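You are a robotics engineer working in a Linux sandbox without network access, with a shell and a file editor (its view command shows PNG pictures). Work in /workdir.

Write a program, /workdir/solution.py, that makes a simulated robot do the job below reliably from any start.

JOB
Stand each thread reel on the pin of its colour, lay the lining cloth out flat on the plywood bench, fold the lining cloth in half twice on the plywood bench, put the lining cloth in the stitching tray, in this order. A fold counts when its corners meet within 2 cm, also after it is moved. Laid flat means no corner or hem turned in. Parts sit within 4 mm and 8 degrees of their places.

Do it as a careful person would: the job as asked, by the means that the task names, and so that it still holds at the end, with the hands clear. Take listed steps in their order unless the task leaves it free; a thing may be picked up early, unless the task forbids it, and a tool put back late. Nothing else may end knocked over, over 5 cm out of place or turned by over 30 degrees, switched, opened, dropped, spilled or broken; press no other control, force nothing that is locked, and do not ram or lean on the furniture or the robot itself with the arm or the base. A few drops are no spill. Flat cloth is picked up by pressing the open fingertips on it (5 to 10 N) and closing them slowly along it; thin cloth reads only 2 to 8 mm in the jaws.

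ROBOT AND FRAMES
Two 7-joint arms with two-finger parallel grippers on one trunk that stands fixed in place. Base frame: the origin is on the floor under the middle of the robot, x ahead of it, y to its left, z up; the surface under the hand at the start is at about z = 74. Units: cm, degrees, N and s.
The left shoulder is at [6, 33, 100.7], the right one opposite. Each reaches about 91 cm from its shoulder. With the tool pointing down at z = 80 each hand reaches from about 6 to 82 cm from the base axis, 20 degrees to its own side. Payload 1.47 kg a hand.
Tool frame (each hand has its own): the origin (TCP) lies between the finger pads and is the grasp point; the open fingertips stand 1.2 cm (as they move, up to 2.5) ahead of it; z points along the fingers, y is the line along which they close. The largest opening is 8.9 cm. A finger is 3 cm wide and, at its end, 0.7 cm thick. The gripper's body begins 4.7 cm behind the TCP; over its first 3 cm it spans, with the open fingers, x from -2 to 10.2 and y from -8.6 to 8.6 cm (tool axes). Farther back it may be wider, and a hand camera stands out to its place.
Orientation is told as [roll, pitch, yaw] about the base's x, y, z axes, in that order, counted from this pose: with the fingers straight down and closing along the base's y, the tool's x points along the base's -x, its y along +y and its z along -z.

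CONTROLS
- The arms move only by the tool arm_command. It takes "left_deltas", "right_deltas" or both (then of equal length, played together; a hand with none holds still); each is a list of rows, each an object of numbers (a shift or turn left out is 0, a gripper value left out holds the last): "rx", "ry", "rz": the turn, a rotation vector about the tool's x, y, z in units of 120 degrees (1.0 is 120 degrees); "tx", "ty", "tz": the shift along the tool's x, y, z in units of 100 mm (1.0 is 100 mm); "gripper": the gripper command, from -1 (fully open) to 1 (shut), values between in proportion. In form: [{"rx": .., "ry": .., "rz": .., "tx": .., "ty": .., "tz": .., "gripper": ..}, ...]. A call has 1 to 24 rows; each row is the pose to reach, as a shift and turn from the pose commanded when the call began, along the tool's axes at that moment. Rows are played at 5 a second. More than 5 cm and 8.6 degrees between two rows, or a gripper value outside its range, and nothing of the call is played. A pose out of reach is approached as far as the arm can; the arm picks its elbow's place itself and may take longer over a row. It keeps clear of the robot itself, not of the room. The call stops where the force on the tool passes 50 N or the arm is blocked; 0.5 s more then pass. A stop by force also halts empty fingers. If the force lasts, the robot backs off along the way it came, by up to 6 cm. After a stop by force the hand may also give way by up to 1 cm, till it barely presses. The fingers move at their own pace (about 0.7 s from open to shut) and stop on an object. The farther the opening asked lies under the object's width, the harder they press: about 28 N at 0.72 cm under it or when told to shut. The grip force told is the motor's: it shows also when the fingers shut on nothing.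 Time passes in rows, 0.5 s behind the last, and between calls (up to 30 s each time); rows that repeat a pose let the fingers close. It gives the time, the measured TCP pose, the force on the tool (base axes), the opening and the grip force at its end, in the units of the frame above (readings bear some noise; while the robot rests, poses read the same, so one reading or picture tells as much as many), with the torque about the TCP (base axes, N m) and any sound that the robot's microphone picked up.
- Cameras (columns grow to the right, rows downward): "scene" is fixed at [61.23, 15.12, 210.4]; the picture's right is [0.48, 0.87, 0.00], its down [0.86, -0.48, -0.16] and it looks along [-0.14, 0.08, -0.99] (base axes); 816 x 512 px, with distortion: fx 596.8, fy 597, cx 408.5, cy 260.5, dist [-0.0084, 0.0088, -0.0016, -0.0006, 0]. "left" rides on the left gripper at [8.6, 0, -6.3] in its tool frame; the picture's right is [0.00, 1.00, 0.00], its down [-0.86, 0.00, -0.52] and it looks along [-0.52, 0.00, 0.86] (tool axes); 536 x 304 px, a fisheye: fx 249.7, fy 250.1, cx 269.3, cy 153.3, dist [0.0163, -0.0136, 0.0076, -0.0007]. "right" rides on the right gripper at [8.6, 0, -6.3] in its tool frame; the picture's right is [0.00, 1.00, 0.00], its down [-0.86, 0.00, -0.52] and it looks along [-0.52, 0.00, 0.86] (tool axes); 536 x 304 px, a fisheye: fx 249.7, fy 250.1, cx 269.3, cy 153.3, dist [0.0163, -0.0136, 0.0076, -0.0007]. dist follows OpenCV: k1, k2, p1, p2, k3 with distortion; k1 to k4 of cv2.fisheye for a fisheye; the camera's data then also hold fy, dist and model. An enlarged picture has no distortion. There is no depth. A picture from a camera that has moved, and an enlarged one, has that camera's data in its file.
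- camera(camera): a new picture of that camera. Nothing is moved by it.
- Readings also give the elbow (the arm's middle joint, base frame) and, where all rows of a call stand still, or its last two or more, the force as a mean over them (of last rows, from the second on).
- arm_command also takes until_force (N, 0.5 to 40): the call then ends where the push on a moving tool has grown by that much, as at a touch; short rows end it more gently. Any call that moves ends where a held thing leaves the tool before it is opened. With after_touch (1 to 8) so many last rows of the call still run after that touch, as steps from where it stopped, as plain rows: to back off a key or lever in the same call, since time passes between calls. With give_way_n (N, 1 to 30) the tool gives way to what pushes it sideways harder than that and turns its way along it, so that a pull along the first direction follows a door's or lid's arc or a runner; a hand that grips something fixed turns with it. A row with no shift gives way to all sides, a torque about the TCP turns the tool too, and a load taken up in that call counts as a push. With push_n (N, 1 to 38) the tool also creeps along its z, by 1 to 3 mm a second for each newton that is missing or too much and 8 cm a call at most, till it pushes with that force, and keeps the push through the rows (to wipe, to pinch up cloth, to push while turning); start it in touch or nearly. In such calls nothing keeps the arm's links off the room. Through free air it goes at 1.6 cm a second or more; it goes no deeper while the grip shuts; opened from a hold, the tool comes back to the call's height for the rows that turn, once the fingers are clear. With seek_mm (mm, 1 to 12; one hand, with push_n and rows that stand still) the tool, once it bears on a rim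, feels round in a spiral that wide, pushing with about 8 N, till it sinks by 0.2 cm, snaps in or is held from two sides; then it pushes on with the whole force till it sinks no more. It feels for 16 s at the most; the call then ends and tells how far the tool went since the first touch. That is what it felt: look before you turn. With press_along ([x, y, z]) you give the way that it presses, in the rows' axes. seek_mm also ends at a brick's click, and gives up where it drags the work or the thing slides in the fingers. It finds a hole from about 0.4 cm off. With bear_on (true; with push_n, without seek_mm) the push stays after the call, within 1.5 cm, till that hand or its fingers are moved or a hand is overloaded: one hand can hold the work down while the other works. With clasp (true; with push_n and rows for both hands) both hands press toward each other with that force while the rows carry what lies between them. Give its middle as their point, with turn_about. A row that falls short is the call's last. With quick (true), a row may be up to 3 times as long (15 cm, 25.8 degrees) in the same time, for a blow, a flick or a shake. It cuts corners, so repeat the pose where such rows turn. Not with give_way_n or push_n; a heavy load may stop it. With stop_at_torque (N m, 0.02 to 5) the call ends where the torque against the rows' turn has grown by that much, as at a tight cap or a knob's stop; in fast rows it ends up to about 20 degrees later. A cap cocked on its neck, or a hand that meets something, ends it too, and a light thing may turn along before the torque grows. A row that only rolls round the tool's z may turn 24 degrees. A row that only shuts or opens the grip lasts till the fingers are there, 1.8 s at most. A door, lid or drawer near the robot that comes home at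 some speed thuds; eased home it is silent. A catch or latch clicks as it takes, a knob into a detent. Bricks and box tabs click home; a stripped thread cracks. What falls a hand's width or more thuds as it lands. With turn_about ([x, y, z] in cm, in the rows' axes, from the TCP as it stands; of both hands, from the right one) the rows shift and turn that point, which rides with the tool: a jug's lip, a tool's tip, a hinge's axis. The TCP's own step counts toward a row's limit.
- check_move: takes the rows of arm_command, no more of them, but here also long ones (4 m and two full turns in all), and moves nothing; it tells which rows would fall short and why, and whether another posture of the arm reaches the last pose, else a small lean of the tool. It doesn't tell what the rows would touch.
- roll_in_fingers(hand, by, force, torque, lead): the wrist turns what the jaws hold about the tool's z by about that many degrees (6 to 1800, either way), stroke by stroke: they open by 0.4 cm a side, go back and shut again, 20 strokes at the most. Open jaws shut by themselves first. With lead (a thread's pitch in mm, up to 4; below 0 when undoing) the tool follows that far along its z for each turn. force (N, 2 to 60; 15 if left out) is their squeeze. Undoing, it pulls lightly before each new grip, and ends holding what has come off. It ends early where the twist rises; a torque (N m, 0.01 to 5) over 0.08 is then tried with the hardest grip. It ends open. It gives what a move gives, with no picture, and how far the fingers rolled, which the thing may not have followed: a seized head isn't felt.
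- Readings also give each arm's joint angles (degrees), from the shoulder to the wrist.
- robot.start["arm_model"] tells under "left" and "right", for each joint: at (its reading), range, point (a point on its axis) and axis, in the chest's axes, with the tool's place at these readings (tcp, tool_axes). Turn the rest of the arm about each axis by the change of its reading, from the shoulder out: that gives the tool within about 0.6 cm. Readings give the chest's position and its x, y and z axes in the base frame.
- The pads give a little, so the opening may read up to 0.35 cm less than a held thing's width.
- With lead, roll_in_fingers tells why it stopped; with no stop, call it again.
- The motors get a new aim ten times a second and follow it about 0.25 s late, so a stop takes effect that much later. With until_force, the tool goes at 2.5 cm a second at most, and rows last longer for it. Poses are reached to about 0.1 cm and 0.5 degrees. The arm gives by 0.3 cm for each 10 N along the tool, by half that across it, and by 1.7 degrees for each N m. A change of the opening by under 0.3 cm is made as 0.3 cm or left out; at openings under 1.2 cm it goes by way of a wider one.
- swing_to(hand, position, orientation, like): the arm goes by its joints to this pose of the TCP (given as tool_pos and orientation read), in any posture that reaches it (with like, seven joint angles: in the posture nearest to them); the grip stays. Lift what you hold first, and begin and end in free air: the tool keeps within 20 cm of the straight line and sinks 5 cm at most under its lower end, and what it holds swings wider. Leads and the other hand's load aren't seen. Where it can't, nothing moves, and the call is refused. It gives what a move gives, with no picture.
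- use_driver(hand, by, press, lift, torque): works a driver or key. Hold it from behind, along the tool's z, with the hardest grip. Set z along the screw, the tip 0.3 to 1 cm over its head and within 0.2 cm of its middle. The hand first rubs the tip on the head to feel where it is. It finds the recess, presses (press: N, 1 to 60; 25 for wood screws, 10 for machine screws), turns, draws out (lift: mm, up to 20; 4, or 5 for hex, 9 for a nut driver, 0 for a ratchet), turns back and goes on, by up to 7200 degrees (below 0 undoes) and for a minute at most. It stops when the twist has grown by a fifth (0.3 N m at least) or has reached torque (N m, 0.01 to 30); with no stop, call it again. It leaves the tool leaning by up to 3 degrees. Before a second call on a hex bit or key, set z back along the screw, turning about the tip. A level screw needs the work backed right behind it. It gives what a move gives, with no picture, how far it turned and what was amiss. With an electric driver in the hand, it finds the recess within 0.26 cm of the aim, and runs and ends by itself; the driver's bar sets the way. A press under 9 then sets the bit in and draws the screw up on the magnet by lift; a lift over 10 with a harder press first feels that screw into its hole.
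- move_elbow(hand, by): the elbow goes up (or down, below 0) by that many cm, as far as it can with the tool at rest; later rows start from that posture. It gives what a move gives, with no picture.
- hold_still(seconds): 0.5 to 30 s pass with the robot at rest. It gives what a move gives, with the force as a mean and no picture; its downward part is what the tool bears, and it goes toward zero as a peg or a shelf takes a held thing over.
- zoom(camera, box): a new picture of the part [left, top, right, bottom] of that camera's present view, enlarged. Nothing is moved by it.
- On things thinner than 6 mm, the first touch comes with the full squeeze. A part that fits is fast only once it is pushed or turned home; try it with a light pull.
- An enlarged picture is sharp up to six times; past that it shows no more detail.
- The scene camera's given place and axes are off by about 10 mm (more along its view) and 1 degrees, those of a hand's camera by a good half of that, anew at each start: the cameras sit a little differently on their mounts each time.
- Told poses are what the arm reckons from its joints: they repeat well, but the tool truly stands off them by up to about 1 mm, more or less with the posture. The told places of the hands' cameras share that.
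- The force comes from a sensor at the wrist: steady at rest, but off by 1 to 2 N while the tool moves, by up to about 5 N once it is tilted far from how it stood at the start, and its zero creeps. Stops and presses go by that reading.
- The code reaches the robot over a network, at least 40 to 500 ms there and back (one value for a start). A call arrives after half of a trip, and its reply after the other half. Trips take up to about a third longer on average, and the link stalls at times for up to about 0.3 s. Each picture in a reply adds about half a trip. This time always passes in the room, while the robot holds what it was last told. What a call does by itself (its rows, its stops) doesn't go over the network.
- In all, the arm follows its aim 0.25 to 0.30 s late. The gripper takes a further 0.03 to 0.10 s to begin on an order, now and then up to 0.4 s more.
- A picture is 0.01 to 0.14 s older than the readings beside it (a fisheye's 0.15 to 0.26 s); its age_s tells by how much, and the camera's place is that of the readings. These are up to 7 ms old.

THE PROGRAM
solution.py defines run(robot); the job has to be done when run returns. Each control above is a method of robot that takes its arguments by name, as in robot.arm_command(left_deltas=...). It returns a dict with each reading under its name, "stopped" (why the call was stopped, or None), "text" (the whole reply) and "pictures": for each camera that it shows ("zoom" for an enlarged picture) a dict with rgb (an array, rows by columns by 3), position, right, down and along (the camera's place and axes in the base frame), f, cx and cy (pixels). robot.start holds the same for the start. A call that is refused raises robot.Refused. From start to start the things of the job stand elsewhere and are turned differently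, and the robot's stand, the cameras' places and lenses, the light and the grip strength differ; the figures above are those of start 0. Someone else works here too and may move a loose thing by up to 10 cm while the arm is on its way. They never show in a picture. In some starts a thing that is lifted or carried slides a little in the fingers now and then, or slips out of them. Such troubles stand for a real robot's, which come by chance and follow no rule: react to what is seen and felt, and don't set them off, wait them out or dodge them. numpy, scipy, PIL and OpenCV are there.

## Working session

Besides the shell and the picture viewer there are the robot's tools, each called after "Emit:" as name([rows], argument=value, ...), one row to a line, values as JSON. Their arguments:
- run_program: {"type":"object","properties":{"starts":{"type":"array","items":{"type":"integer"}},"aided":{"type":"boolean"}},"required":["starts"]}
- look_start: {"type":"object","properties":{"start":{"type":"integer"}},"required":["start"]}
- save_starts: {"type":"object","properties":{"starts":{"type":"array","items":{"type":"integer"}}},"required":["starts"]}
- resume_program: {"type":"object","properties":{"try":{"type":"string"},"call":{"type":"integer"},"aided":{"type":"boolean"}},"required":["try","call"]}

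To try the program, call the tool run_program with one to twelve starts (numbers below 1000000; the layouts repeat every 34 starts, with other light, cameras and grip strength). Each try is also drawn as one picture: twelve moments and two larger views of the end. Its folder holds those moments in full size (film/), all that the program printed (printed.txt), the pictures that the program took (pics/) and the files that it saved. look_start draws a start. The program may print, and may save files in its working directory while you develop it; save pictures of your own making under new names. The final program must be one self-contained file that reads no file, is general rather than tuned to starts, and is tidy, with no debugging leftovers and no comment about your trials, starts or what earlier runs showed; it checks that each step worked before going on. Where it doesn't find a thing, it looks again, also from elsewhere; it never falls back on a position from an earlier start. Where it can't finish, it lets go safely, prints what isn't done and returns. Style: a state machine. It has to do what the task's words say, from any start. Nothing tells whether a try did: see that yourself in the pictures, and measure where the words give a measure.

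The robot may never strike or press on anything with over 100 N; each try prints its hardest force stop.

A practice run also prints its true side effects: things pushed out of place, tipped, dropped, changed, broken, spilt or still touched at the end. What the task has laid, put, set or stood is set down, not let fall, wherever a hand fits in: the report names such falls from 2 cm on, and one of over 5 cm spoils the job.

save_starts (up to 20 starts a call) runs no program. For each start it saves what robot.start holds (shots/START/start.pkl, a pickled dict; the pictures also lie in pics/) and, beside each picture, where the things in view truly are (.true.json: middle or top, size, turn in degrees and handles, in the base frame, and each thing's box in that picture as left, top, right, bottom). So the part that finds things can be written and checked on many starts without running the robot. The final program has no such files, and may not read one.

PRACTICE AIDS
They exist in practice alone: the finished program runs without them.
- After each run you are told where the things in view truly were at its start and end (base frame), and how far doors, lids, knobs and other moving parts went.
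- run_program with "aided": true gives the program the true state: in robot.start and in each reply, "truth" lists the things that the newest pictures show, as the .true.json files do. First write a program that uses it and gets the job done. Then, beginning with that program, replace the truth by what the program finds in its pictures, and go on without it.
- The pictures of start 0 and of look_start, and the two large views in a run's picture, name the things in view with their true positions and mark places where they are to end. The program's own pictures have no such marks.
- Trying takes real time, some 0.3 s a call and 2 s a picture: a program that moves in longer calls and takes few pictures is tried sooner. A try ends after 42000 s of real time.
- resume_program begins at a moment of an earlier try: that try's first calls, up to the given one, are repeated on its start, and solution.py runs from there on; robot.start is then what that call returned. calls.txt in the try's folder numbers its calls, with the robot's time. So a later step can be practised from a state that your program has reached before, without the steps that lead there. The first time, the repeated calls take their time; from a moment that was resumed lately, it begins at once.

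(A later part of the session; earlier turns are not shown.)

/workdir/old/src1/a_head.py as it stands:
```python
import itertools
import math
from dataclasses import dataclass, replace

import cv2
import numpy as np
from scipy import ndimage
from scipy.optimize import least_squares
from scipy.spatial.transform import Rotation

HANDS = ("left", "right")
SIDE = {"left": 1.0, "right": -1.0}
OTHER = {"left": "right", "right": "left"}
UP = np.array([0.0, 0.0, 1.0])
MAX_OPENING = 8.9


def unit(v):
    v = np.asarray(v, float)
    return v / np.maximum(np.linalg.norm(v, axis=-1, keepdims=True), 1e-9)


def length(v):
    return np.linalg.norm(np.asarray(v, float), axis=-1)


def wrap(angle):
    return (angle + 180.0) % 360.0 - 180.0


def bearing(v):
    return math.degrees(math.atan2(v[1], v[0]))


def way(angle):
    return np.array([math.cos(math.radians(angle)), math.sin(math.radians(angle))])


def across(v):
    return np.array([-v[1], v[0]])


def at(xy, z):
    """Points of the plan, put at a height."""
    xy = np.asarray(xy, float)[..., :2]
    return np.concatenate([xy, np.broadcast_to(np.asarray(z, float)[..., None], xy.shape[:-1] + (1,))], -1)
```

```bash
cd /workdir; ls; wc -l src/*.py; cat src/a_head.py src/b_arm.py
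```

```text
__pycache__
build.sh
dev
exp
old
pics
runs
shots
solution.py
src
start0
tmp
    69 src/a_head.py
   214 src/b_arm.py
   268 src/c_body.py
   139 src/d_view.py
   191 src/e_find.py
   132 src/e_outline.py
   216 src/f_world.py
   340 src/g_reels.py
   388 src/h_cloth.py
    38 src/z_main.py
  1995 total
import itertools
import math
from collections import Counter
from dataclasses import dataclass, replace
from functools import cached_property

import cv2
import numpy as np
from scipy import ndimage
from scipy.optimize import least_squares
from scipy.spatial.transform import Rotation

HANDS = ("left", "right")
SIDE = {"left": 1.0, "right": -1.0}
OTHER = {"left": "right", "right": "left"}
UP = np.array([0.0, 0.0, 1.0])
MAX_OPENING = 8.9

# Sizes of the things of the job, in cm.
BENCH_Z, BENCH_DEPTH, BENCH_WIDTH = 74.0, 79.0, 116.5
BOARD_HALF, BOARD_THICKNESS = (15.0, 4.0), 0.9
REEL_RADIUS, REEL_HEIGHT, BORE_RADIUS = 1.5, 5.6, 0.46
TRAY_HALF, TRAY_RIM_Z, TRAY_FLOOR_Z = (14.0, 19.0), 77.5, 74.5
TRAY_BAY, TRAY_BAY_HALF = (0.0, -3.5), (13.0, 14.5)
PIN_ROW, PIN_SPACING, PIN_TOP_Z = 14.7, 5.4, 79.5
DISC_RADIUS, DISC_Z = 2.2, 76.0
CLOTH_SIDES, CLOTH_THICKNESS = (37.1, 43.0), 0.2
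COLOURS = ("pink", "black", "white", "blue", "yellow")


def unit(v):
    v = np.asarray(v, float)
    return v / np.maximum(np.linalg.norm(v, axis=-1, keepdims=True), 1e-9)


def length(v):
    return np.linalg.norm(np.asarray(v, float), axis=-1)


def wrap(angle):
    return (angle + 180.0) % 360.0 - 180.0


def bearing(v):
    return math.degrees(math.atan2(v[1], v[0]))


def way(angle):
    return np.array([math.cos(math.radians(angle)), math.sin(math.radians(angle))])


def across(v):
    return np.array([-v[1], v[0]])


def at(xy, z):
    """Points of the plan, put at a height."""
    xy = np.asarray(xy, float)[..., :2]
    return np.concatenate([xy, np.broadcast_to(np.asarray(z, float)[..., None], xy.shape[:-1] + (1,))], -1)


def turning(vector):
    """The matrix of a rotation vector in degrees."""
    return cv2.Rodrigues(np.radians(np.asarray(vector, float)))[0]


def spokes(count):
    angles = np.arange(count) * 2 * np.pi / count
    return np.column_stack([np.cos(angles), np.sin(angles)])


# ---------------------------------------------------------------- arm model

# The stretched right arm, seen from its shoulder; the left one is its mirror image.
JOINT_POINTS = np.array([[0, 0, 0], [0, 0, 0], [0, 0, 29.3], [5.25, 0, 29.3],
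                         [-2.5, 0, 63.55], [-2.5, 0, 63.55], [-10.1, 0, 73.25]])
TCP_POINT = np.array([-10.1, 0, 88.25])
JOINT_LOW = np.array([-168, -110, -168, 22, -168, -88, -168])
JOINT_HIGH = np.array([168, 112, 168, 172, 168, 170, 168])
# Balls that cover the links: link, middle, radius.
ARM_BALLS = np.array([
    [1, 0, 6, 0, 7], [1, 0, 5, 9, 6], [1, 0, 0, 17, 6], [2, 2, 1, 24, 6], [2, 5.25, 2, 29.3, 6],
    [3, 5.25, -7, 29.3, 6], [3, 1, -7, 34, 5.5], [3, -2.5, -4, 38, 5.5], [3, -2.5, 0, 42, 5.5],
    [4, -2.5, 0, 48, 5], [4, -2.5, -3.5, 54, 4], [4, -2.5, -6, 59, 4], [4, -2.5, -5, 63.55, 5],
    [5, -2.5, 0, 63.55, 5], [5, -2.5, 5, 63.55, 5], [5, -10.1, 4, 63.55, 5], [5, -10.1, 0, 64.5, 5],
    [5, -10.1, 0, 70, 5]])
# Balls that cover the gripper and its camera, in the tool's frame.
HAND_BALLS = np.array([
    [0, 0, -13, 4.2], [0, 2.6, -9.5, 3], [0, -2.6, -9.5, 3], [0, 0, -6.7, 2.2],
    [5.5, 0, -12, 1.8], [8.8, 0, -10, 1.8], [9.0, 1.0, -7.0, 2.2], [9.0, -1.0, -7.0, 2.2], [-4, 0, -13, 2.2]])
# The same for a finger: x, out from its pad, back from its tip, radius.
FINGER_BALLS = np.array([
    [1.05, 0.35, 0.5, 0.55], [-1.05, 0.35, 0.5, 0.55], [0, 0.35, 0.5, 0.55],
    [0.9, 0.6, 1.9, 0.75], [-0.9, 0.6, 1.9, 0.75], [0.7, 0.9, 3.4, 1.0], [-0.7, 0.9, 3.4, 1.0],
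    [0, 1.3, 4.9, 1.5], [0.9, 2.6, 6.2, 1.6], [-0.9, 2.6, 6.2, 1.6]])


@dataclass(frozen=True)
class Pose:
    """A tool pose. heading: the bearing of the camera's side with the fingers down.
    lean: the way in which the fingers are then tipped, as long as the angle in degrees."""
    pos: np.ndarray
    heading: float
    lean: tuple = (0.0, 0.0)

    @cached_property
    def axes(self):
        c, s = way(self.heading)
        upright = np.array([[c, s, 0.0], [s, -c, 0.0], [0.0, 0.0, -1.0]])
        return turning([self.lean[1], -self.lean[0], 0.0]) @ upright

    @staticmethod
    def tilted(pos, heading, tilt=0.0):
        return Pose(np.asarray(pos, float), heading, tuple(tilt * way(heading)))

    @staticmethod
    def from_axes(pos, axes):
        lean = unit(axes[:2, 2]) * math.degrees(math.acos(np.clip(-axes[2, 2], -1, 1)))
        return Pose(np.asarray(pos, float), bearing(axes[:, 0] @ turning([lean[1], -lean[0], 0.0])), tuple(lean))

    def to(self, pos):
        return replace(self, pos=np.asarray(pos, float))

    def shifted(self, by):
        by = np.asarray(by, float)
        return self.to(self.pos + (by if len(by) == 3 else at(by, 0.0)))

    def raised(self, by):
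        return self.shifted(by * UP)

    def at_height(self, z):
        return self.to(at(self.pos, z))

    def touching(self, point, opening=0.0):
        """The same turn, with the fingertips over a point and their lowest corner at its height."""
        x, y, z = self.axes.T
        return self.to(point + (1.5 * abs(x[2]) + (opening / 2 + 0.7) * abs(y[2])) * UP - tip_ahead(opening) * z)

    def leaning(self, by):
        return replace(self, lean=tuple(np.add(self.lean, by)))

    @property
    def tips(self):
        return self.pos + tip_ahead(0.0) * self.axes[:, 2]

    def blend(self, other, t):
        lean = np.array(self.lean) * (1 - t) + np.array(other.lean) * t
        return Pose(self.pos * (1 - t) + other.pos * t,
                    self.heading * (1 - t) + other.heading * t, tuple(lean))


def tip_ahead(opening):
    """How far the fingertips stand ahead of the TCP; they swing on links of 5.5 cm."""
    return np.sqrt(5.5 ** 2 - (np.asarray(opening) / 2 - 0.9) ** 2) - 3.0


class Arm:
    """Kinematics of one arm, for many postures (rows of joint angles) at once."""

    def __init__(self, hand, chest):
        self.side = SIDE[hand]
        self.shoulder = np.asarray(chest) + [6.0, 33.0 * self.side, 0.0]

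    def outward(self, pos):
        return bearing(np.asarray(pos)[:2] - self.shoulder[:2])

    def unwound(self, pose, roll=0.0):
        """The same pose, with its heading within half a turn of where a roll of the wrist points."""
        near = self.outward(pose.pos) + self.side * roll
        return replace(pose, heading=near + wrap(pose.heading - near))

    def links(self, joints):
        """Each link's turn and the place of its joint."""
        count = len(joints)
        turn = np.broadcast_to(np.eye(3), (count, 3, 3))
        place = np.broadcast_to(self.shoulder, (count, 3))
        turns, places = [], []
        for k in range(7):
            place = place + turn @ (JOINT_POINTS[k] - JOINT_POINTS[max(k - 1, 0)])
            angle = np.radians(joints[:, k]) * (1.0 if k % 2 else -self.side)
            a, b, fixed = (2, 0, 1) if k % 2 else (0, 1, 2)
            step = np.zeros((count, 3, 3))
            step[:, fixed, fixed] = 1.0
            step[:, a, a] = step[:, b, b] = np.cos(angle)
            step[:, b, a] = np.sin(angle)
            step[:, a, b] = -step[:, b, a]
            turn = turn @ step
            turns.append(turn)
            places.append(place)
        return np.stack(turns, 1), np.stack(places, 1)

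    @staticmethod
    def tool(turns, places):
        return places[:, 6] + turns[:, 6] @ (TCP_POINT - JOINT_POINTS[6]), turns[:, 6] * [-1.0, -1.0, 1.0]

    def step_toward(self, joints, pos, axes, swivel=None):
        """One least-motion step toward tool poses. With swivel (degrees, outward positive)
        the elbow is steered too. Returns the new joints and the miss before the step, in cm."""
        turns, places = self.links(joints)
        tcp, tool_axes = self.tool(turns, places)
        spin = np.where((np.arange(7) % 2 == 1)[:, None], turns[..., 1], -self.side * turns[..., 2])
        jacobian = np.concatenate([np.cross(spin, tcp[:, None] - places) / 50.0, spin], 2)
        twist = 0.5 * np.cross(tool_axes, axes, axis=1).sum(2)
        error = np.concatenate([(pos - tcp) / 50.0, twist], 1)
        miss = 50.0 * length(error)
        if swivel is not None:
            tips = np.cross(spin, spin[:, 3:4])[..., 2:] * (np.arange(7) < 3)[:, None]
            wanted = -self.side * np.sin(np.radians(swivel))
            jacobian = np.concatenate([jacobian, 0.3 * tips], 2)
            error = np.column_stack([error, 0.3 * (wanted - spin[:, 3, 2])])
        damping = 1e-4 + 0.05 * np.square(error).sum(1)
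        normal = jacobian.transpose(0, 2, 1) @ jacobian + damping[:, None, None] * np.eye(error.shape[1])
        return joints + np.degrees(jacobian @ np.linalg.solve(normal, error[..., None]))[..., 0], miss

    def wrist(self, pos, axes):
        """For tool poses: the way out from the shoulder, the tool's tilt that way, and how far out
        and up the wrist is."""
        back = pos - 24.7 * axes[..., 2] - self.shoulder
        out = unit(back[:, :2])
        tilt = np.arctan2((axes[:, :2, 2] * out).sum(1), -axes[:, 2, 2])
        return out, tilt, length(back[:, :2]) - 7.6 * np.cos(tilt), back[:, 2] - 7.6 * np.sin(tilt)

    def reaching(self, point, heading, lean=(0.0, 0.0)):
        """The pose with the shut fingertips at a point; it leans outward as far as the reach demands."""
        for more in range(0, 91, 6):
            pose = Pose(point, heading, lean).leaning(more * way(self.outward(point))).touching(point)
            if np.hypot(*self.wrist(pose.pos[None], pose.axes[None])[2:])[0] < 62.0:
                break
        return pose

    def solve(self, poses, swivel=0.0):
        """Elbow-up postures for poses, and which of them are reached within the joints' ranges."""
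        pos = np.array([p.pos for p in poses])
        axes = np.array([p.axes for p in poses])
        out, tilt, radius, height = self.wrist(pos, axes)
        span = np.clip(np.hypot(radius, height), 12.0, 63.5)
        upper, fore = 29.77, 35.12
        shoulder = np.degrees(np.arctan2(radius, height)
                              - np.arccos((upper ** 2 + span ** 2 - fore ** 2) / (2 * upper * span))) - 10.2
        elbow = 202.9 - np.degrees(np.arccos((upper ** 2 + fore ** 2 - span ** 2) / (2 * upper * fore)))
        facing = np.degrees(np.arctan2(out[:, 1], out[:, 0]))
        roll = wrap(np.array([p.heading for p in poses]) - facing)
        zero = np.zeros(len(poses))
        joints = np.column_stack([-self.side * facing, shoulder, zero, elbow, zero,
                                  180 - np.degrees(tilt) - shoulder - elbow, self.side * roll])
        for _ in range(14):
            joints, miss = self.step_toward(joints, pos, axes, swivel)
        return joints, (miss < 0.1) & self.in_range(joints)

    def follow(self, joints, paths):
        """The postures by which the arm follows paths (equally long lists of poses) from first
        postures, and which of the paths it can keep to."""
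        postures, kept = [joints], np.ones(len(joints), bool)
        for poses in zip(*paths):
            pos, axes = np.array([p.pos for p in poses]), np.array([p.axes for p in poses])
            for _ in range(5):
                joints, miss = self.step_toward(joints, pos, axes)
            postures.append(joints)
            kept &= (miss < 0.2) & self.in_range(joints)
        return np.stack(postures, 1), kept

    @staticmethod
    def in_range(joints):
        """Within the joints' ranges, and away from where shoulder or wrist lose a freedom."""
        sines, cosines = np.sin(np.radians(joints)) ** 2, np.cos(np.radians(joints)) ** 2
        return (((joints > JOINT_LOW) & (joints < JOINT_HIGH)).all(-1)
                & (sines[..., 1] + cosines[..., 2] > 0.25) & (sines[..., 5] + cosines[..., 4] > 0.15))

    def balls(self, joints, opening):
        """Middles and radii of the balls that cover arm, hand and fingers, in that order."""
        turns, places = self.links(joints)
        link = ARM_BALLS[:, 0].astype(int)
        offsets = ARM_BALLS[:, 1:4] * [1.0, -self.side, 1.0] - JOINT_POINTS[link]
        middles = places[:, link] + (turns[:, link] @ offsets[..., None])[..., 0]
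        hand, radii = hand_balls(*self.tool(turns, places), opening)
        return np.concatenate([middles, hand], 1), np.concatenate([ARM_BALLS[:, 4], radii])


def hand_balls(pos, axes, opening):
    x, out, back, radius = FINGER_BALLS.T
    fingers = [np.column_stack([x, s * (opening / 2 + out), tip_ahead(opening) - back, radius]) for s in (1, -1)]
    balls = np.vstack([HAND_BALLS, *fingers])
    return pos[:, None] + balls[:, :3] @ axes.transpose(0, 2, 1), balls[:, 3]
```

```bash
cd /workdir; cat src/c_body.py src/d_view.py
```

```text
# ---------------------------------------------------------------- motion

SWIVELS = (0.0, -25.0, 25.0)


class Setback(Exception):
    """A step has not gone as planned; the state machine looks again and decides anew."""


def block(centre, half=(0.0, 0.0), top=300.0, bottom=0.0, yaw=0.0, rounding=0.0):
    """An upright obstacle: a box in the plan, grown by rounding."""
    return [centre[0], centre[1], *half, *way(yaw), rounding, bottom, top]


def gaps(points, blocks):
    """The distance of each point from the nearest block; below zero inside."""
    nearest = np.full(points.shape[:-1], np.inf)
    for x, y, half_x, half_y, c, s, rounding, bottom, top in blocks:
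        dx, dy = points[..., 0] - x, points[..., 1] - y
        a, b = np.abs(c * dx + s * dy) - half_x, np.abs(c * dy - s * dx) - half_y
        side = np.hypot(np.maximum(a, 0), np.maximum(b, 0)) + np.minimum(np.maximum(a, b), 0) - rounding
        over = np.maximum(points[..., 2] - top, bottom - points[..., 2])
        gap = np.hypot(np.maximum(side, 0), np.maximum(over, 0)) + np.minimum(np.maximum(side, over), 0)
        nearest = np.minimum(nearest, gap)
    return nearest


def apart(balls, other_balls):
    """The room to spare between the balls of the two arms, for each pair of postures."""
    (middles, radii), (others, other_radii) = balls, other_balls
    squares = (np.square(middles).sum(2)[:, :, None] + np.square(others).sum(2)[:, None]
               - 2 * middles @ others.transpose(0, 2, 1))
    return (np.sqrt(np.maximum(squares, 0)) - radii[:, None] - other_radii).min((1, 2)) - 2.0


def between(keys, counts):
    """The poses along key poses, so many to each leg."""
    return [a.blend(b, k / n) for a, b, n in zip(keys, keys[1:], counts) for k in range(1, n + 1)]


def steps_needed(a, b, shift, turn):
    turned = abs(b.heading - a.heading) + length(np.subtract(b.lean, a.lean))
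    return max(1, math.ceil(max(length(b.pos - a.pos) / shift, turned / turn)))


def leg_counts(options):
    """How many poses each leg needs to be checked at, whichever of the options is taken."""
    return np.max([[steps_needed(a, b, 4.0, 12.0) for a, b in zip(keys, keys[1:])]
                   for _, keys, *_ in options], 0).astype(int)


@dataclass
class Route:
    """Key poses for a hand, the postures along them, and the least room to spare in cm."""
    hand: str
    keys: list
    postures: np.ndarray
    room: float
    cost: float
    note: object = None

    @property
    def price(self):
        return self.cost + 40 * max(0.0, 1.0 - self.room)


def total_price(routes):
    return sum(route.price for route in routes)


class Body:
    """The two arms: their readings, and moves that keep clear of the blocks around them."""

    MARGINS = np.repeat([2.0, 0.7, 0.1], [len(ARM_BALLS), len(HAND_BALLS), 2 * len(FINGER_BALLS)])

    def __init__(self, robot):
        self.robot = robot
        self.readings = dict(robot.start)
        self.arm = {h: Arm(h, robot.start["chest position"]) for h in HANDS}

    def call(self, control, **arguments):
        reply = getattr(self.robot, control)(**arguments)
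        self.readings.update(reply)
        return reply

    @staticmethod
    def check(reply):
        if reply["stopped"]:
            raise Setback(reply["stopped"])

    def opening(self, hand):
        return self.readings[hand + "_width"]

    def force(self, hand):
        return np.array(self.readings[hand + "_ft_force"])

    def joints(self, hand):
        return np.array(self.readings[hand + "_joint angles"], float)

    def pose(self, hand):
        """The measured pose; its heading is unwound as the wrist joint is."""
        turn = Rotation.from_euler("xyz", self.readings[hand + "_orientation"], degrees=True)
        pose = Pose.from_axes(self.readings[hand + "_tool_pos"], turn.as_matrix() * [-1.0, 1.0, -1.0])
        return self.arm[hand].unwound(pose, self.joints(hand)[6])

    # Planning.

    def room(self, hand, postures, opening, blocks, other=None):
        """For each posture, the room to spare among blocks and beside the other arm's postures."""
        middles, radii = self.arm[hand].balls(postures.reshape(-1, 7), opening)
        spare = gaps(middles, blocks) - radii - self.MARGINS
        solid = len(ARM_BALLS) + len(HAND_BALLS)
        above = middles[:, :solid, 2] - BENCH_Z - (radii + self.MARGINS)[:solid]
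        room = np.minimum(spare.min(1), above.min(1))
        if other is not None:
            room = np.minimum(room, apart((middles, radii), self.arm[OTHER[hand]].balls(other.reshape(-1, 7), opening)))
        return room.reshape(postures.shape[:-1])

    def routes(self, hand, options, opening, blocks, other=None, counts=None, onward=False):
        """The routes for those options that a hand can follow, from any posture or onward from its
        present one. An option is a cost, a list of key poses and perhaps a note."""
        arm = self.arm[hand]
        if onward:
            swivels, first = np.zeros(len(options)), np.tile(self.joints(hand), (len(options), 1))
        else:
            swivels = np.repeat(SWIVELS, len(options))
            first, reached = arm.solve([option[1][0] for option in options] * len(SWIVELS), swivels)
            options = list(itertools.compress(options * len(SWIVELS), reached))
            swivels, first = swivels[reached], first[reached]
        if not options:
            return []
        counts = leg_counts(options) if counts is None else counts
        postures, kept = arm.follow(first, [between(option[1], counts) for option in options])
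        if not kept.any():
            return []
        rooms = self.room(hand, postures[kept], opening, blocks, other).min(1)
        return [Route(hand, options[k][1], postures[k], room, options[k][0] + abs(swivels[k]) / 10, *options[k][2:])
                for k, room in zip(np.flatnonzero(kept), rooms)]

    def clear_route(self, hand, options, opening, blocks, **how):
        """The cheapest route with room to spare, or None."""
        options = sorted(options, key=lambda option: option[0])
        for first in range(0, len(options), 40):
            routes = [r for r in self.routes(hand, options[first:first + 40], opening, blocks, **how) if r.room > 0]
            if routes:
                return min(routes, key=lambda route: route.price)
        return None

    def best_route(self, hand, options, opening, blocks):
        """The same beside the other arm as it stands; there has to be one."""
        route = self.clear_route(hand, options, opening, blocks, other=self.joints(OTHER[hand]))
        if route is None:
            raise Setback(f"no clear route for the {hand} hand")
        return route

    def routes_together(self, options, opening, blocks, **how):
        """The cheapest routes that hands can follow in step, given options for each; none if there are none."""
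        counts = leg_counts(itertools.chain(*options.values()))
        choices = []
        for hand in sorted(options, reverse=True):
            choices.append([route for route in self.routes(hand, options[hand], opening, blocks, counts=counts, **how)
                            if route.room > 0])
            if not choices[-1]:
                return []
        balls = {id(route): self.arm[route.hand].balls(route.postures, opening) for route in itertools.chain(*choices)}
        for routes in sorted(itertools.product(*choices), key=total_price)[:400]:
            first = routes[0]
            if all(apart(balls[id(first)], balls[id(route)]).min() > 0 for route in routes[1:]):
                return list(routes)
        return []

    def swing_room(self, hand, starts, ends, blocks):
        """The room to spare along swings between postures."""
        shares = np.linspace(0.0, 1.0, 17)[:, None]
        postures = starts[:, None] * (1 - shares) + ends[:, None] * shares
        return self.room(hand, postures, self.opening(hand), blocks, self.joints(OTHER[hand]))

    # Moving.

    def swing(self, hand, posture, splits=3):
        """Goes to a posture by the joints, in parts if the tool would stray far from a straight line."""
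        arm = self.arm[hand]
        postures = np.linspace(self.joints(hand), posture, 9)
        pos, axes = arm.tool(*arm.links(postures))
        strays = length(pos - np.linspace(pos[0], pos[-1], 9)).max() > 19 or pos[:, 2].min() < pos[::8, 2].min() - 4
        if not (strays and splits):
            orientation = Rotation.from_matrix(axes[-1] * [-1.0, 1.0, -1.0]).as_euler("xyz", degrees=True)
            try:
                return self.check(self.call("swing_to", hand=hand, position=pos[-1].tolist(),
                                            orientation=orientation.tolist(), like=posture.tolist()))
            except self.robot.Refused:
                if not splits:
                    raise
        self.swing(hand, postures[4], splits - 1)
        return self.swing(hand, posture, splits - 1)

    def travel(self, route, blocks):
        """Swings a hand to the beginning of a route, by way of another posture if need be."""
        hand, arm = route.hand, self.arm[route.hand]
        start, end = self.joints(hand)[None], route.postures[:1]
        direct = self.swing_room(hand, start, end, blocks)[0]
        needed = min(direct[0] - 0.5, direct[-1] - 0.5, 0.0)
        if direct.min() < needed:
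            here, there = self.pose(hand), route.keys[0]
            poses = [here.blend(there, t).shifted([ahead, aside, up]) for aside in (0.0, -12.0)
                     for ahead in (0.0, 10.0, -12.0) for up in (4.0, 10.0, -5.0) for t in (0.5, 0.0, 1.0)]
            stops, reached = arm.solve(poses * len(SWIVELS), np.repeat(SWIVELS, len(poses)))
            room = np.minimum(self.swing_room(hand, start, stops, blocks), self.swing_room(hand, stops, end, blocks))
            room = np.where(reached, np.minimum(room.min(1), needed), -np.inf)
            if max(room.max(), direct.min()) < needed - 1.0:
                raise Setback(f"no clear way for the {hand} arm")
            if room.max() > direct.min():
                self.swing(hand, stops[room.argmax()])
        self.swing(hand, end[0])

    def withdraw(self, hand, height, blocks):
        """Takes a hand up to a height, by the way that leaves most room."""
        here = self.pose(hand)
        ends = [here.at_height(max(height, here.pos[2])).shifted(by) for by in [(0.0, 0.0), *5.0 * spokes(8)]]
        starts = np.tile(self.joints(hand), (len(ends), 1))
        postures, kept = self.arm[hand].follow(starts, [between([here, end], [6]) for end in ends])
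        room = self.room(hand, postures, self.opening(hand), blocks, self.joints(OTHER[hand]))
        self.attempt({hand: ends[np.argmax(np.minimum(room, 0.0).mean(1) + kept)]}, speed=12.0)

    def play(self, tracks, **options):
        """Plays lists of (pose, opening), a list for each hand. Returns the last reply."""
        count = len(next(iter(tracks.values())))
        for first in range(0, count, 24):
            rows = {h + "_deltas": self.rows(t[first - 1][0] if first else self.pose(h), t[first:first + 24])
                    for h, t in tracks.items()}
            reply = self.call("arm_command", **rows, **options)
            if reply["stopped"]:
                break
        return reply

    @staticmethod
    def rows(now, track):
        back = now.axes.T
        rows = []
        for pose, opening in track:
            shift = back @ (pose.pos - now.pos) / 10.0
            turn = Rotation.from_matrix(back @ pose.axes).as_rotvec(degrees=True) / 120.0
            row = dict(zip(("tx", "ty", "tz", "rx", "ry", "rz"), map(float, (*shift, *turn))))
            if opening is not None:
                row["gripper"] = float(np.clip(1.0 - 2.0 * opening / MAX_OPENING, -1.0, 1.0))
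            rows.append(row)
        return rows

    def attempt(self, *legs, speed=22.0, **options):
        """Goes through legs and returns the last reply. A leg maps hands to poses and may hold
        "speed" (cm/s), "open" (hands to openings) and "wait" (seconds at its end)."""
        hands = [h for h in HANDS if any(h in leg or h in leg.get("open", {}) for leg in legs)]
        last = {h: self.pose(h) for h in hands}
        tracks = {h: [] for h in hands}
        for leg in legs:
            goal = {h: leg.get(h, last[h]) for h in hands}
            count = max(steps_needed(last[h], goal[h], leg.get("speed", speed) / 5.0, 7.5) for h in hands)
            for h in hands:
                poses = between([last[h], goal[h]], [count]) + [goal[h]] * round(5 * leg.get("wait", 0))
                tracks[h] += [(pose, leg.get("open", {}).get(h)) for pose in poses]
            last = goal
        return self.play(tracks, **options)

    def move(self, *legs, **options):
        """The same for a move that must not be stopped."""
        self.check(self.attempt(*legs, **options))


# ---------------------------------------------------------------- cameras

def tones(rgb):
    """Logarithmic lightness, redness and blueness: a colour cast only shifts them."""
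    red, green, blue = np.moveaxis(np.log(np.asarray(rgb, np.float32) + 8.0), -1, 0)
    return np.stack([(red + green + blue) / 3, red - green, blue - green], -1)


class Camera:
    """What is learnt of a camera: the errors of its mount and lens, and the tone in which it sees the bench."""

    def __init__(self, name, picture):
        self.name = name
        self.error = np.zeros(7)  # shift in cm, turn in degrees, focal length in per cent
        self.doubt = np.array([1.0, 1.0, 2.0, 1.0, 1.0, 1.0, 1.0]) * (1.0 if name == "scene" else 0.6)
        self.wood = np.zeros(3, np.float32)
        seen = View(self, picture).tones_at(Grid((28.0, -25.0), (95.0, 45.0), 1.0).points(BENCH_Z))
        seen = seen[(seen[..., 1] < 0.5) & (seen[..., 0] > np.nanpercentile(seen[..., 0], 40))]
        self.wood = np.median(seen, 0)


class Grid:
    """Square cells over a part of the plan; rows run along x and columns along y."""

    def __init__(self, low, high, cell):
        self.low, self.cell = np.asarray(low, float)[:2], cell
        self.shape = tuple(np.ceil((np.asarray(high)[:2] - self.low) / cell).astype(int))

    def place(self, cells):
        return self.low + np.asarray(cells) * self.cell

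    def points(self, z):
        return at(self.place(np.moveaxis(np.indices(self.shape), 0, -1)), z)

    def read(self, values, xy):
        cells = np.moveaxis((np.asarray(xy)[..., :2] - self.low) / self.cell, -1, 0)
        found = ndimage.map_coordinates(values, cells.reshape(2, -1), order=1, mode="nearest")
        return found.reshape(cells.shape[1:])


class View:
    """A picture with its camera's geometry, and balls that cover the arms as they then stood."""

    def __init__(self, camera, picture, balls=()):
        self.camera, self.picture, self.balls = camera, picture, list(balls)
        self.rgb = np.ascontiguousarray(picture["rgb"])
        self.size = np.array(self.rgb.shape[1::-1])
        self.focal = np.array([picture["f"], picture.get("fy", picture["f"])])
        self.middle = np.array([picture["cx"], picture["cy"]])
        self.told_axes = np.column_stack([picture["right"], picture["down"], picture["along"]])

    @property
    def position(self):
        return self.picture["position"] + self.told_axes @ self.camera.error[:3]

    @property
    def axes(self):
        return self.told_axes @ turning(self.camera.error[3:6])

    def pixels(self, points, anywhere=False):
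        """Where points show in the picture; NaN for those outside it."""
        x, y, z = np.moveaxis((np.asarray(points, float) - self.position) @ self.axes, -1, 0)
        radius = np.hypot(x, y) + 1e-9
        angle = np.arctan2(radius, z)
        model = self.picture.get("model")
        if model == "fisheye":
            scale = angle * np.polyval([*self.picture["dist"][3::-1], 1.0], angle ** 2) / radius
            x, y = x * scale, y * scale
        else:
            x, y = x / np.maximum(z, 1e-3), y / np.maximum(z, 1e-3)
            if model:
                k1, k2, p1, p2, k3 = self.picture["dist"]
                r2 = x * x + y * y
                scale = np.polyval([k3, k2, k1, 1.0], r2) + 2 * (p1 * y + p2 * x)
                x, y = x * scale + p2 * r2, y * scale + p1 * r2
        pixels = np.stack([x, y], -1) * self.focal * (1 + self.camera.error[6] / 100) + self.middle
        shown = (angle < 1.05) & ((pixels >= 0) & (pixels <= self.size - 1)).all(-1)
        return np.where(shown[..., None] | anywhere, pixels, np.nan)

    def tones_at(self, points):
        """The tones seen toward points, counted from the bench's; NaN outside the picture."""
        pixels = self.pixels(points).astype(np.float32)
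        lookup = np.nan_to_num(pixels).reshape(-1, pixels.shape[-2], 2)
        rgb = cv2.remap(self.rgb, lookup, None, cv2.INTER_LINEAR).reshape(*pixels.shape[:-1], 3)
        return tones(rgb) - self.camera.wood + 0 * pixels[..., :1]

    def hidden(self, points, more_balls=()):
        """Which points lie behind the arms, or behind more balls."""
        rays = unit(np.asarray(points, float) - self.position).astype(np.float32)
        behind = np.zeros(rays.shape[:-1], bool)
        for middle, radius in self.balls + list(more_balls):
            distance = length(middle - self.position)
            if distance > 2.5 * radius:
                behind |= rays @ unit(middle - self.position).astype(np.float32) > math.cos(radius / distance)
        return behind

    def slid(self, points, z):
        """Points moved along their lines of sight to a height."""
        rays = np.asarray(points, float) - self.position
        return self.position + rays * ((z - self.position[2]) / rays[..., 2])[..., None]


def ring_mean(values, inner, outer, cell):
    reach = math.ceil(outer / cell)
    radius = np.hypot(*np.mgrid[-reach:reach + 1, -reach:reach + 1]) * cell
    kernel = ((radius >= inner) & (radius <= outer)).astype(np.float32)
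    return cv2.filter2D(np.asarray(values, np.float32), -1, kernel / kernel.sum())


def peaks(score, least, apart):
    """The cells where a score tops its surroundings, best first."""
    cells = np.argwhere((score > least) & (score == ndimage.maximum_filter(score, apart)))
    return cells[np.argsort(-score[tuple(cells.T)])]


def fit_circle(view, centre, radius):
    """Fits the rim of an evenly coloured level disc near a point of its plane. Returns its middle,
    its radius and the share of the rim that is seen."""
    z, middle, rays = centre[2], np.array(centre[:2]), spokes(64)
    for span in (0.3 * radius, 0.18 * radius):
        radii = radius + np.linspace(-span, span, 41)
        seen = view.tones_at(at(middle + rays[:, None] * radii[:, None], z))
        change = length(ndimage.gaussian_filter1d(seen * [1.0, 2.0, 2.0], 2.0, axis=1, order=1, mode="nearest"))
        shown = np.isfinite(change).all(1)
        if shown.sum() < 32:
            return np.array(centre), radius, 0.0
        change = change[shown]
        near = np.abs(np.arange(41) - change.argmax(1)[:, None]) <= 8
        weights = np.maximum(change - 0.6 * change.max(1, keepdims=True), 1e-9) * near
        rim = middle + rays[shown] * (weights @ radii / weights.sum(1))[:, None]
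        for tolerance in (0.3, 0.2, 0.1, 0.06, 0.05, 0.05):
            misses = length(rim - middle) - radius
            trust = 1 / (1 + (misses / tolerance) ** 2)
            slopes = np.column_stack([unit(rim - middle), np.ones(len(rim))])
            step = np.linalg.lstsq(slopes * trust[:, None], misses * trust, rcond=None)[0]
            middle, radius = middle + step[:2], radius + step[2]
    return at(middle, z), radius, np.sum(np.abs(misses) < 0.1) / len(rays)
```

```bash
cd /workdir; cat src/e_find.py
```

```text
# ---------------------------------------------------------------- finding things

# Tones counted from the bench's, and how far they stray.
TONES = {
    "wood": ((-0.05, 0.0, 0.0), (0.35, 0.04, 0.05)),
    "flange": ((0.1, -0.11, 0.21), (0.4, 0.04, 0.06)),
    "pink": ((-0.4, 0.7, 0.55), (0.45, 0.15, 0.13)),
    "black": ((-1.25, -0.08, 0.2), (0.35, 0.1, 0.13)),
    "white": ((0.0, -0.08, 0.19), (0.4, 0.045, 0.055)),
    "blue": ((-0.7, -0.45, 0.62), (0.45, 0.17, 0.17)),
    "yellow": ((-0.4, 0.09, -0.85), (0.45, 0.1, 0.22)),
}


def likeness(seen, name):
    """From 1 where a tone is the named one to 0 where it is far from it or unseen."""
    tone, spread = np.array(TONES[name], np.float32)
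    return np.nan_to_num(1 / (1 + (np.square((seen - tone) / spread).sum(-1) / 5) ** 3))


@dataclass(frozen=True)
class Frame:
    """A place and a turn in the plan."""
    centre: np.ndarray
    yaw: float

    @property
    def axes(self):
        return np.array([way(self.yaw), across(way(self.yaw))])

    def place(self, local):
        return self.centre + np.asarray(local, float) @ self.axes

    def local(self, xy):
        return (np.asarray(xy, float)[..., :2] - self.centre) @ self.axes.T


def find_bench(views):
    """The bench's front and left edges: the best place for its outline around bare wood."""
    grid = Grid((0.0, -90.0), (125.0, 110.0), 0.5)
    depth, width = round(BENCH_DEPTH / grid.cell), round(BENCH_WIDTH / grid.cell)
    score = 0.0
    for view in views:
        seen = cv2.GaussianBlur(view.tones_at(grid.points(BENCH_Z)), (3, 3), 0)
        for axis, sign in itertools.product((0, 1), (-1, 1)):
            inner, outer = np.roll(seen, 2 * sign, axis), np.roll(seen, -2 * sign, axis)
            step = np.nan_to_num(np.clip(length((inner - outer) * [1, 3, 3]) - 0.08, 0, 0.3))
            edge = step * likeness(inner, "wood") * (1.3 - likeness(np.roll(seen, -7 * sign, axis), "wood"))
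            total = np.cumsum(edge, 1 - axis)
            if axis == 0:
                side = (total[:, width:] - total[:, :-width])[depth * (sign > 0):][:grid.shape[0] - depth]
            else:
                side = (total[depth:] - total[:-depth])[:, width * (sign > 0):][:, :grid.shape[1] - width]
            score = score + side
    score = ndimage.gaussian_filter(score, 1.5)
    return grid.place(np.unravel_index(score.argmax(), score.shape))


def find_board(views, low, high, tray):
    """The reel board: a strip a little darker than the wood around it. None if it isn't seen."""
    grid = Grid(low, high, 0.5)
    off_tray = (np.abs(tray.local(grid.points(0.0))) - TRAY_HALF).max(-1) > 5.0
    slopes = 0.0
    for view in views:
        seen = view.tones_at(grid.points(BENCH_Z + BOARD_THICKNESS))
        brown = ndimage.binary_erosion(off_tray & (length(seen[..., 1:]) < 0.14))
        lightness = cv2.GaussianBlur(np.nan_to_num(seen[..., 0]), (0, 0), 1.0)
        slopes = slopes + np.clip(np.gradient(lightness), -0.04, 0.04) * brown / len(views)
    cells = Grid((-18.0, -18.0), (18.1, 18.1), grid.cell).points(0.0)
    best, found = 0.008, None
    for yaw in np.arange(0.0, 180.0, 3.0):
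        frame = Frame(np.zeros(2), yaw)
        inside = np.clip(0.5 + (BOARD_HALF - np.abs(frame.local(cells))).min(-1) / grid.cell, 0, 1)
        rims = np.gradient(-inside)
        score = sum(cv2.filter2D(s, -1, r) for s, r in zip(slopes, rims)) / np.hypot(*rims).sum()
        if score.max() > best:
            best, found = score.max(), Frame(grid.place(np.unravel_index(score.argmax(), score.shape)), yaw)
    return found


PINS = np.array([[(k - 2) * PIN_SPACING, PIN_ROW] for k in range(len(COLOURS))])


def find_tray(view, low, high):
    """The tray, roughly, by the row of coloured discs under its pins. None if it isn't seen."""
    grid = Grid(low, high, 0.4)
    seen = view.tones_at(grid.points(DISC_Z))
    scores = []
    for colour in COLOURS:
        like = likeness(seen, colour)
        scores.append(ring_mean(like, 0.5, DISC_RADIUS, grid.cell) - 2 * ring_mean(like, 2.8, 3.6, grid.cell))
    frames = [Frame(grid.place(cell) - Frame(np.zeros(2), yaw).place(pin), yaw)
              for pin, score in zip(PINS, scores) for cell in peaks(score, 0.5, 9)[:2] for yaw in range(0, 360, 2)]
    if not frames:
        return None
    discs = np.array([frame.place(PINS) for frame in frames])
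    total = sum(np.maximum(grid.read(score, discs[:, k]), 0) for k, score in enumerate(scores))
    return frames[total.argmax()] if total.max() > 2.2 else None


def find_discs(view, tray):
    """The middles of the discs that show near their places on a tray."""
    discs = {}
    for colour, place in zip(COLOURS, at(tray.place(PINS), DISC_Z)):
        middle, radius, share = fit_circle(view, place, DISC_RADIUS)
        face = likeness(view.tones_at(middle + at(1.6 * spokes(24), 0.0)), colour).mean()
        if share > 0.55 and face > 0.55 and abs(radius / DISC_RADIUS - 1) < 0.12:
            discs[colour] = middle
    return discs


def thread_colour(view, top):
    """The colour of the thread under a standing reel's top, or None if it doesn't show."""
    toward = view.position - top
    if length(toward[:2]) < 0.22 * toward[2]:
        return None
    side = [at(top[:2] + 1.35 * way(bearing(toward) + turn), top[2] - down)
            for turn in (-20, 0, 20) for down in (2.5, 3.0, 3.5, 4.0, 4.5)]
    seen = view.tones_at(np.array(side))
    like, colour = max((likeness(seen, colour).mean(), colour) for colour in COLOURS)
    return colour if like > 0.5 else None


def find_reel_tops(view, low, high, z=BENCH_Z + REEL_HEIGHT + 0.5):
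    """The tops of standing reels, as seen at a height, each with its colour: pale rings around dark bores."""
    grid = Grid(low, high, 0.2)
    seen = np.nan_to_num(view.tones_at(grid.points(z)), nan=-3.0)
    ring = ring_mean(seen, 0.75, 1.2, grid.cell)
    spread = np.sqrt(np.abs(ring_mean(seen[..., 0] ** 2, 0.75, 1.2, grid.cell) - ring[..., 0] ** 2))
    contrast = ring[..., 0] - ring_mean(seen[..., 0], 0.0, 0.4, grid.cell)
    tops = []
    for cell in peaks((contrast - 2.5 * spread) * (likeness(ring, "flange") > 0.4), 0.1, 11)[:12]:
        top, radius, share = fit_circle(view, at(grid.place(cell), z), REEL_RADIUS)
        if share > 0.45 and abs(radius / REEL_RADIUS - 1) < 0.15 and length(top[:2] - grid.place(cell)) < 0.45:
            tops.append((top, thread_colour(view, top)))
    return tops


def find_blobs(view, colour, low, high, known_balls):
    """Places, best first, where a patch of a reel's colour and size shows."""
    grid = Grid(low, high, 0.3)
    points = grid.points(BENCH_Z + 2.0)
    like = likeness(view.tones_at(points), colour) * ~view.hidden(points, known_balls)
    score = ring_mean(like, 0.0, 1.3, grid.cell) - 1.5 * ring_mean(like, 3.6, 4.8, grid.cell)
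    return list(at(grid.place(peaks(cv2.GaussianBlur(score, (0, 0), 1.0), 0.35, 21)), BENCH_Z + 2.0))


def reel_agreement(view, like, middles, axes):
    """How well a picture's likeness to the thread bears out poses of a reel."""
    toward = unit(view.position - middles)
    side = unit(np.cross(axes, toward))
    frames = np.stack([axes, side, np.cross(side, axes)], 1)
    on = [(along, 1.35 * way(turn)[1], 1.35 * way(turn)[0])
          for along in (-2.4, -2.0, -0.8, 0.8, 2.0, 2.4) for turn in (-58, -25, 0, 25, 58)]
    off = [(along, aside, 0.0) for along in (-2.0, -0.8, 0.8, 2.0) for aside in (-2.1, -1.7, 1.7, 2.1)]
    on, off = (middles[:, None] + np.array(spots) @ frames for spots in (on, off))
    lengthwise = np.cross(toward, side)
    ends = [middles + sign * (REEL_HEIGHT / 2 * axes + (beyond + 1.5 * np.abs((axes * toward).sum(1))[:, None])
                              * lengthwise) + aside * side
            for sign in (-1, 1) for beyond in (0.25, 0.6) for aside in (-0.7, 0.0, 0.7)]
    off = np.concatenate([off, np.stack(ends, 1)], 1)
    seen = [cv2.remap(like, np.nan_to_num(view.pixels(spots), nan=-9).astype(np.float32), None, cv2.INTER_LINEAR)
            for spots in (on, off)]
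    return seen[0].mean(1) - seen[1].mean(1)


def fit_reel(views, colour, near, known_balls):
    """The middle and axis of a reel that lies anyhow near a point, and how well they fit (1 at best)."""
    grid = Grid(near - 12.0, near + 12.0, 0.15)
    points = grid.points(near[2])
    likes = []
    for view in views:
        like = likeness(tones(view.rgb) - view.camera.wood, colour)
        covered = view.pixels(points[view.hidden(points, known_balls)])
        mask = np.zeros(like.shape, bool)
        mask[tuple(covered[np.isfinite(covered[:, 0])].astype(int).T[::-1])] = True
        likes.append(np.where(ndimage.binary_dilation(mask, iterations=2), np.minimum(like, 0.3), like))
    random = np.random.default_rng(0)
    best = np.column_stack([np.tile(near, (8, 1)), at(spokes(16)[:8], 0.0)])
    for spread in np.geomspace(2.5, 0.06, 12):
        tries = best[random.integers(len(best), size=1200)]
        tries = tries + spread * random.normal(size=tries.shape) * [1.0, 1.0, 0.7, 0.3, 0.3, 0.2]
        tries[:, 3:] = unit(tries[:, 3:])
        tries[:, 2] = np.maximum(tries[:, 2], BENCH_Z + 1.4 + 1.4 * np.abs(tries[:, 5]))
        score = np.mean([reel_agreement(view, cv2.GaussianBlur(like, (0, 0), 1.0 + 2 * spread), tries[:, :3],
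                                        tries[:, 3:]) for view, like in zip(views, likes)], 0)
        score = score - 0.15 * np.abs(tries[:, 5])
        best = tries[np.argsort(-score)[:25]]
    return best[0, :3], best[0, 3:], score.max()
```

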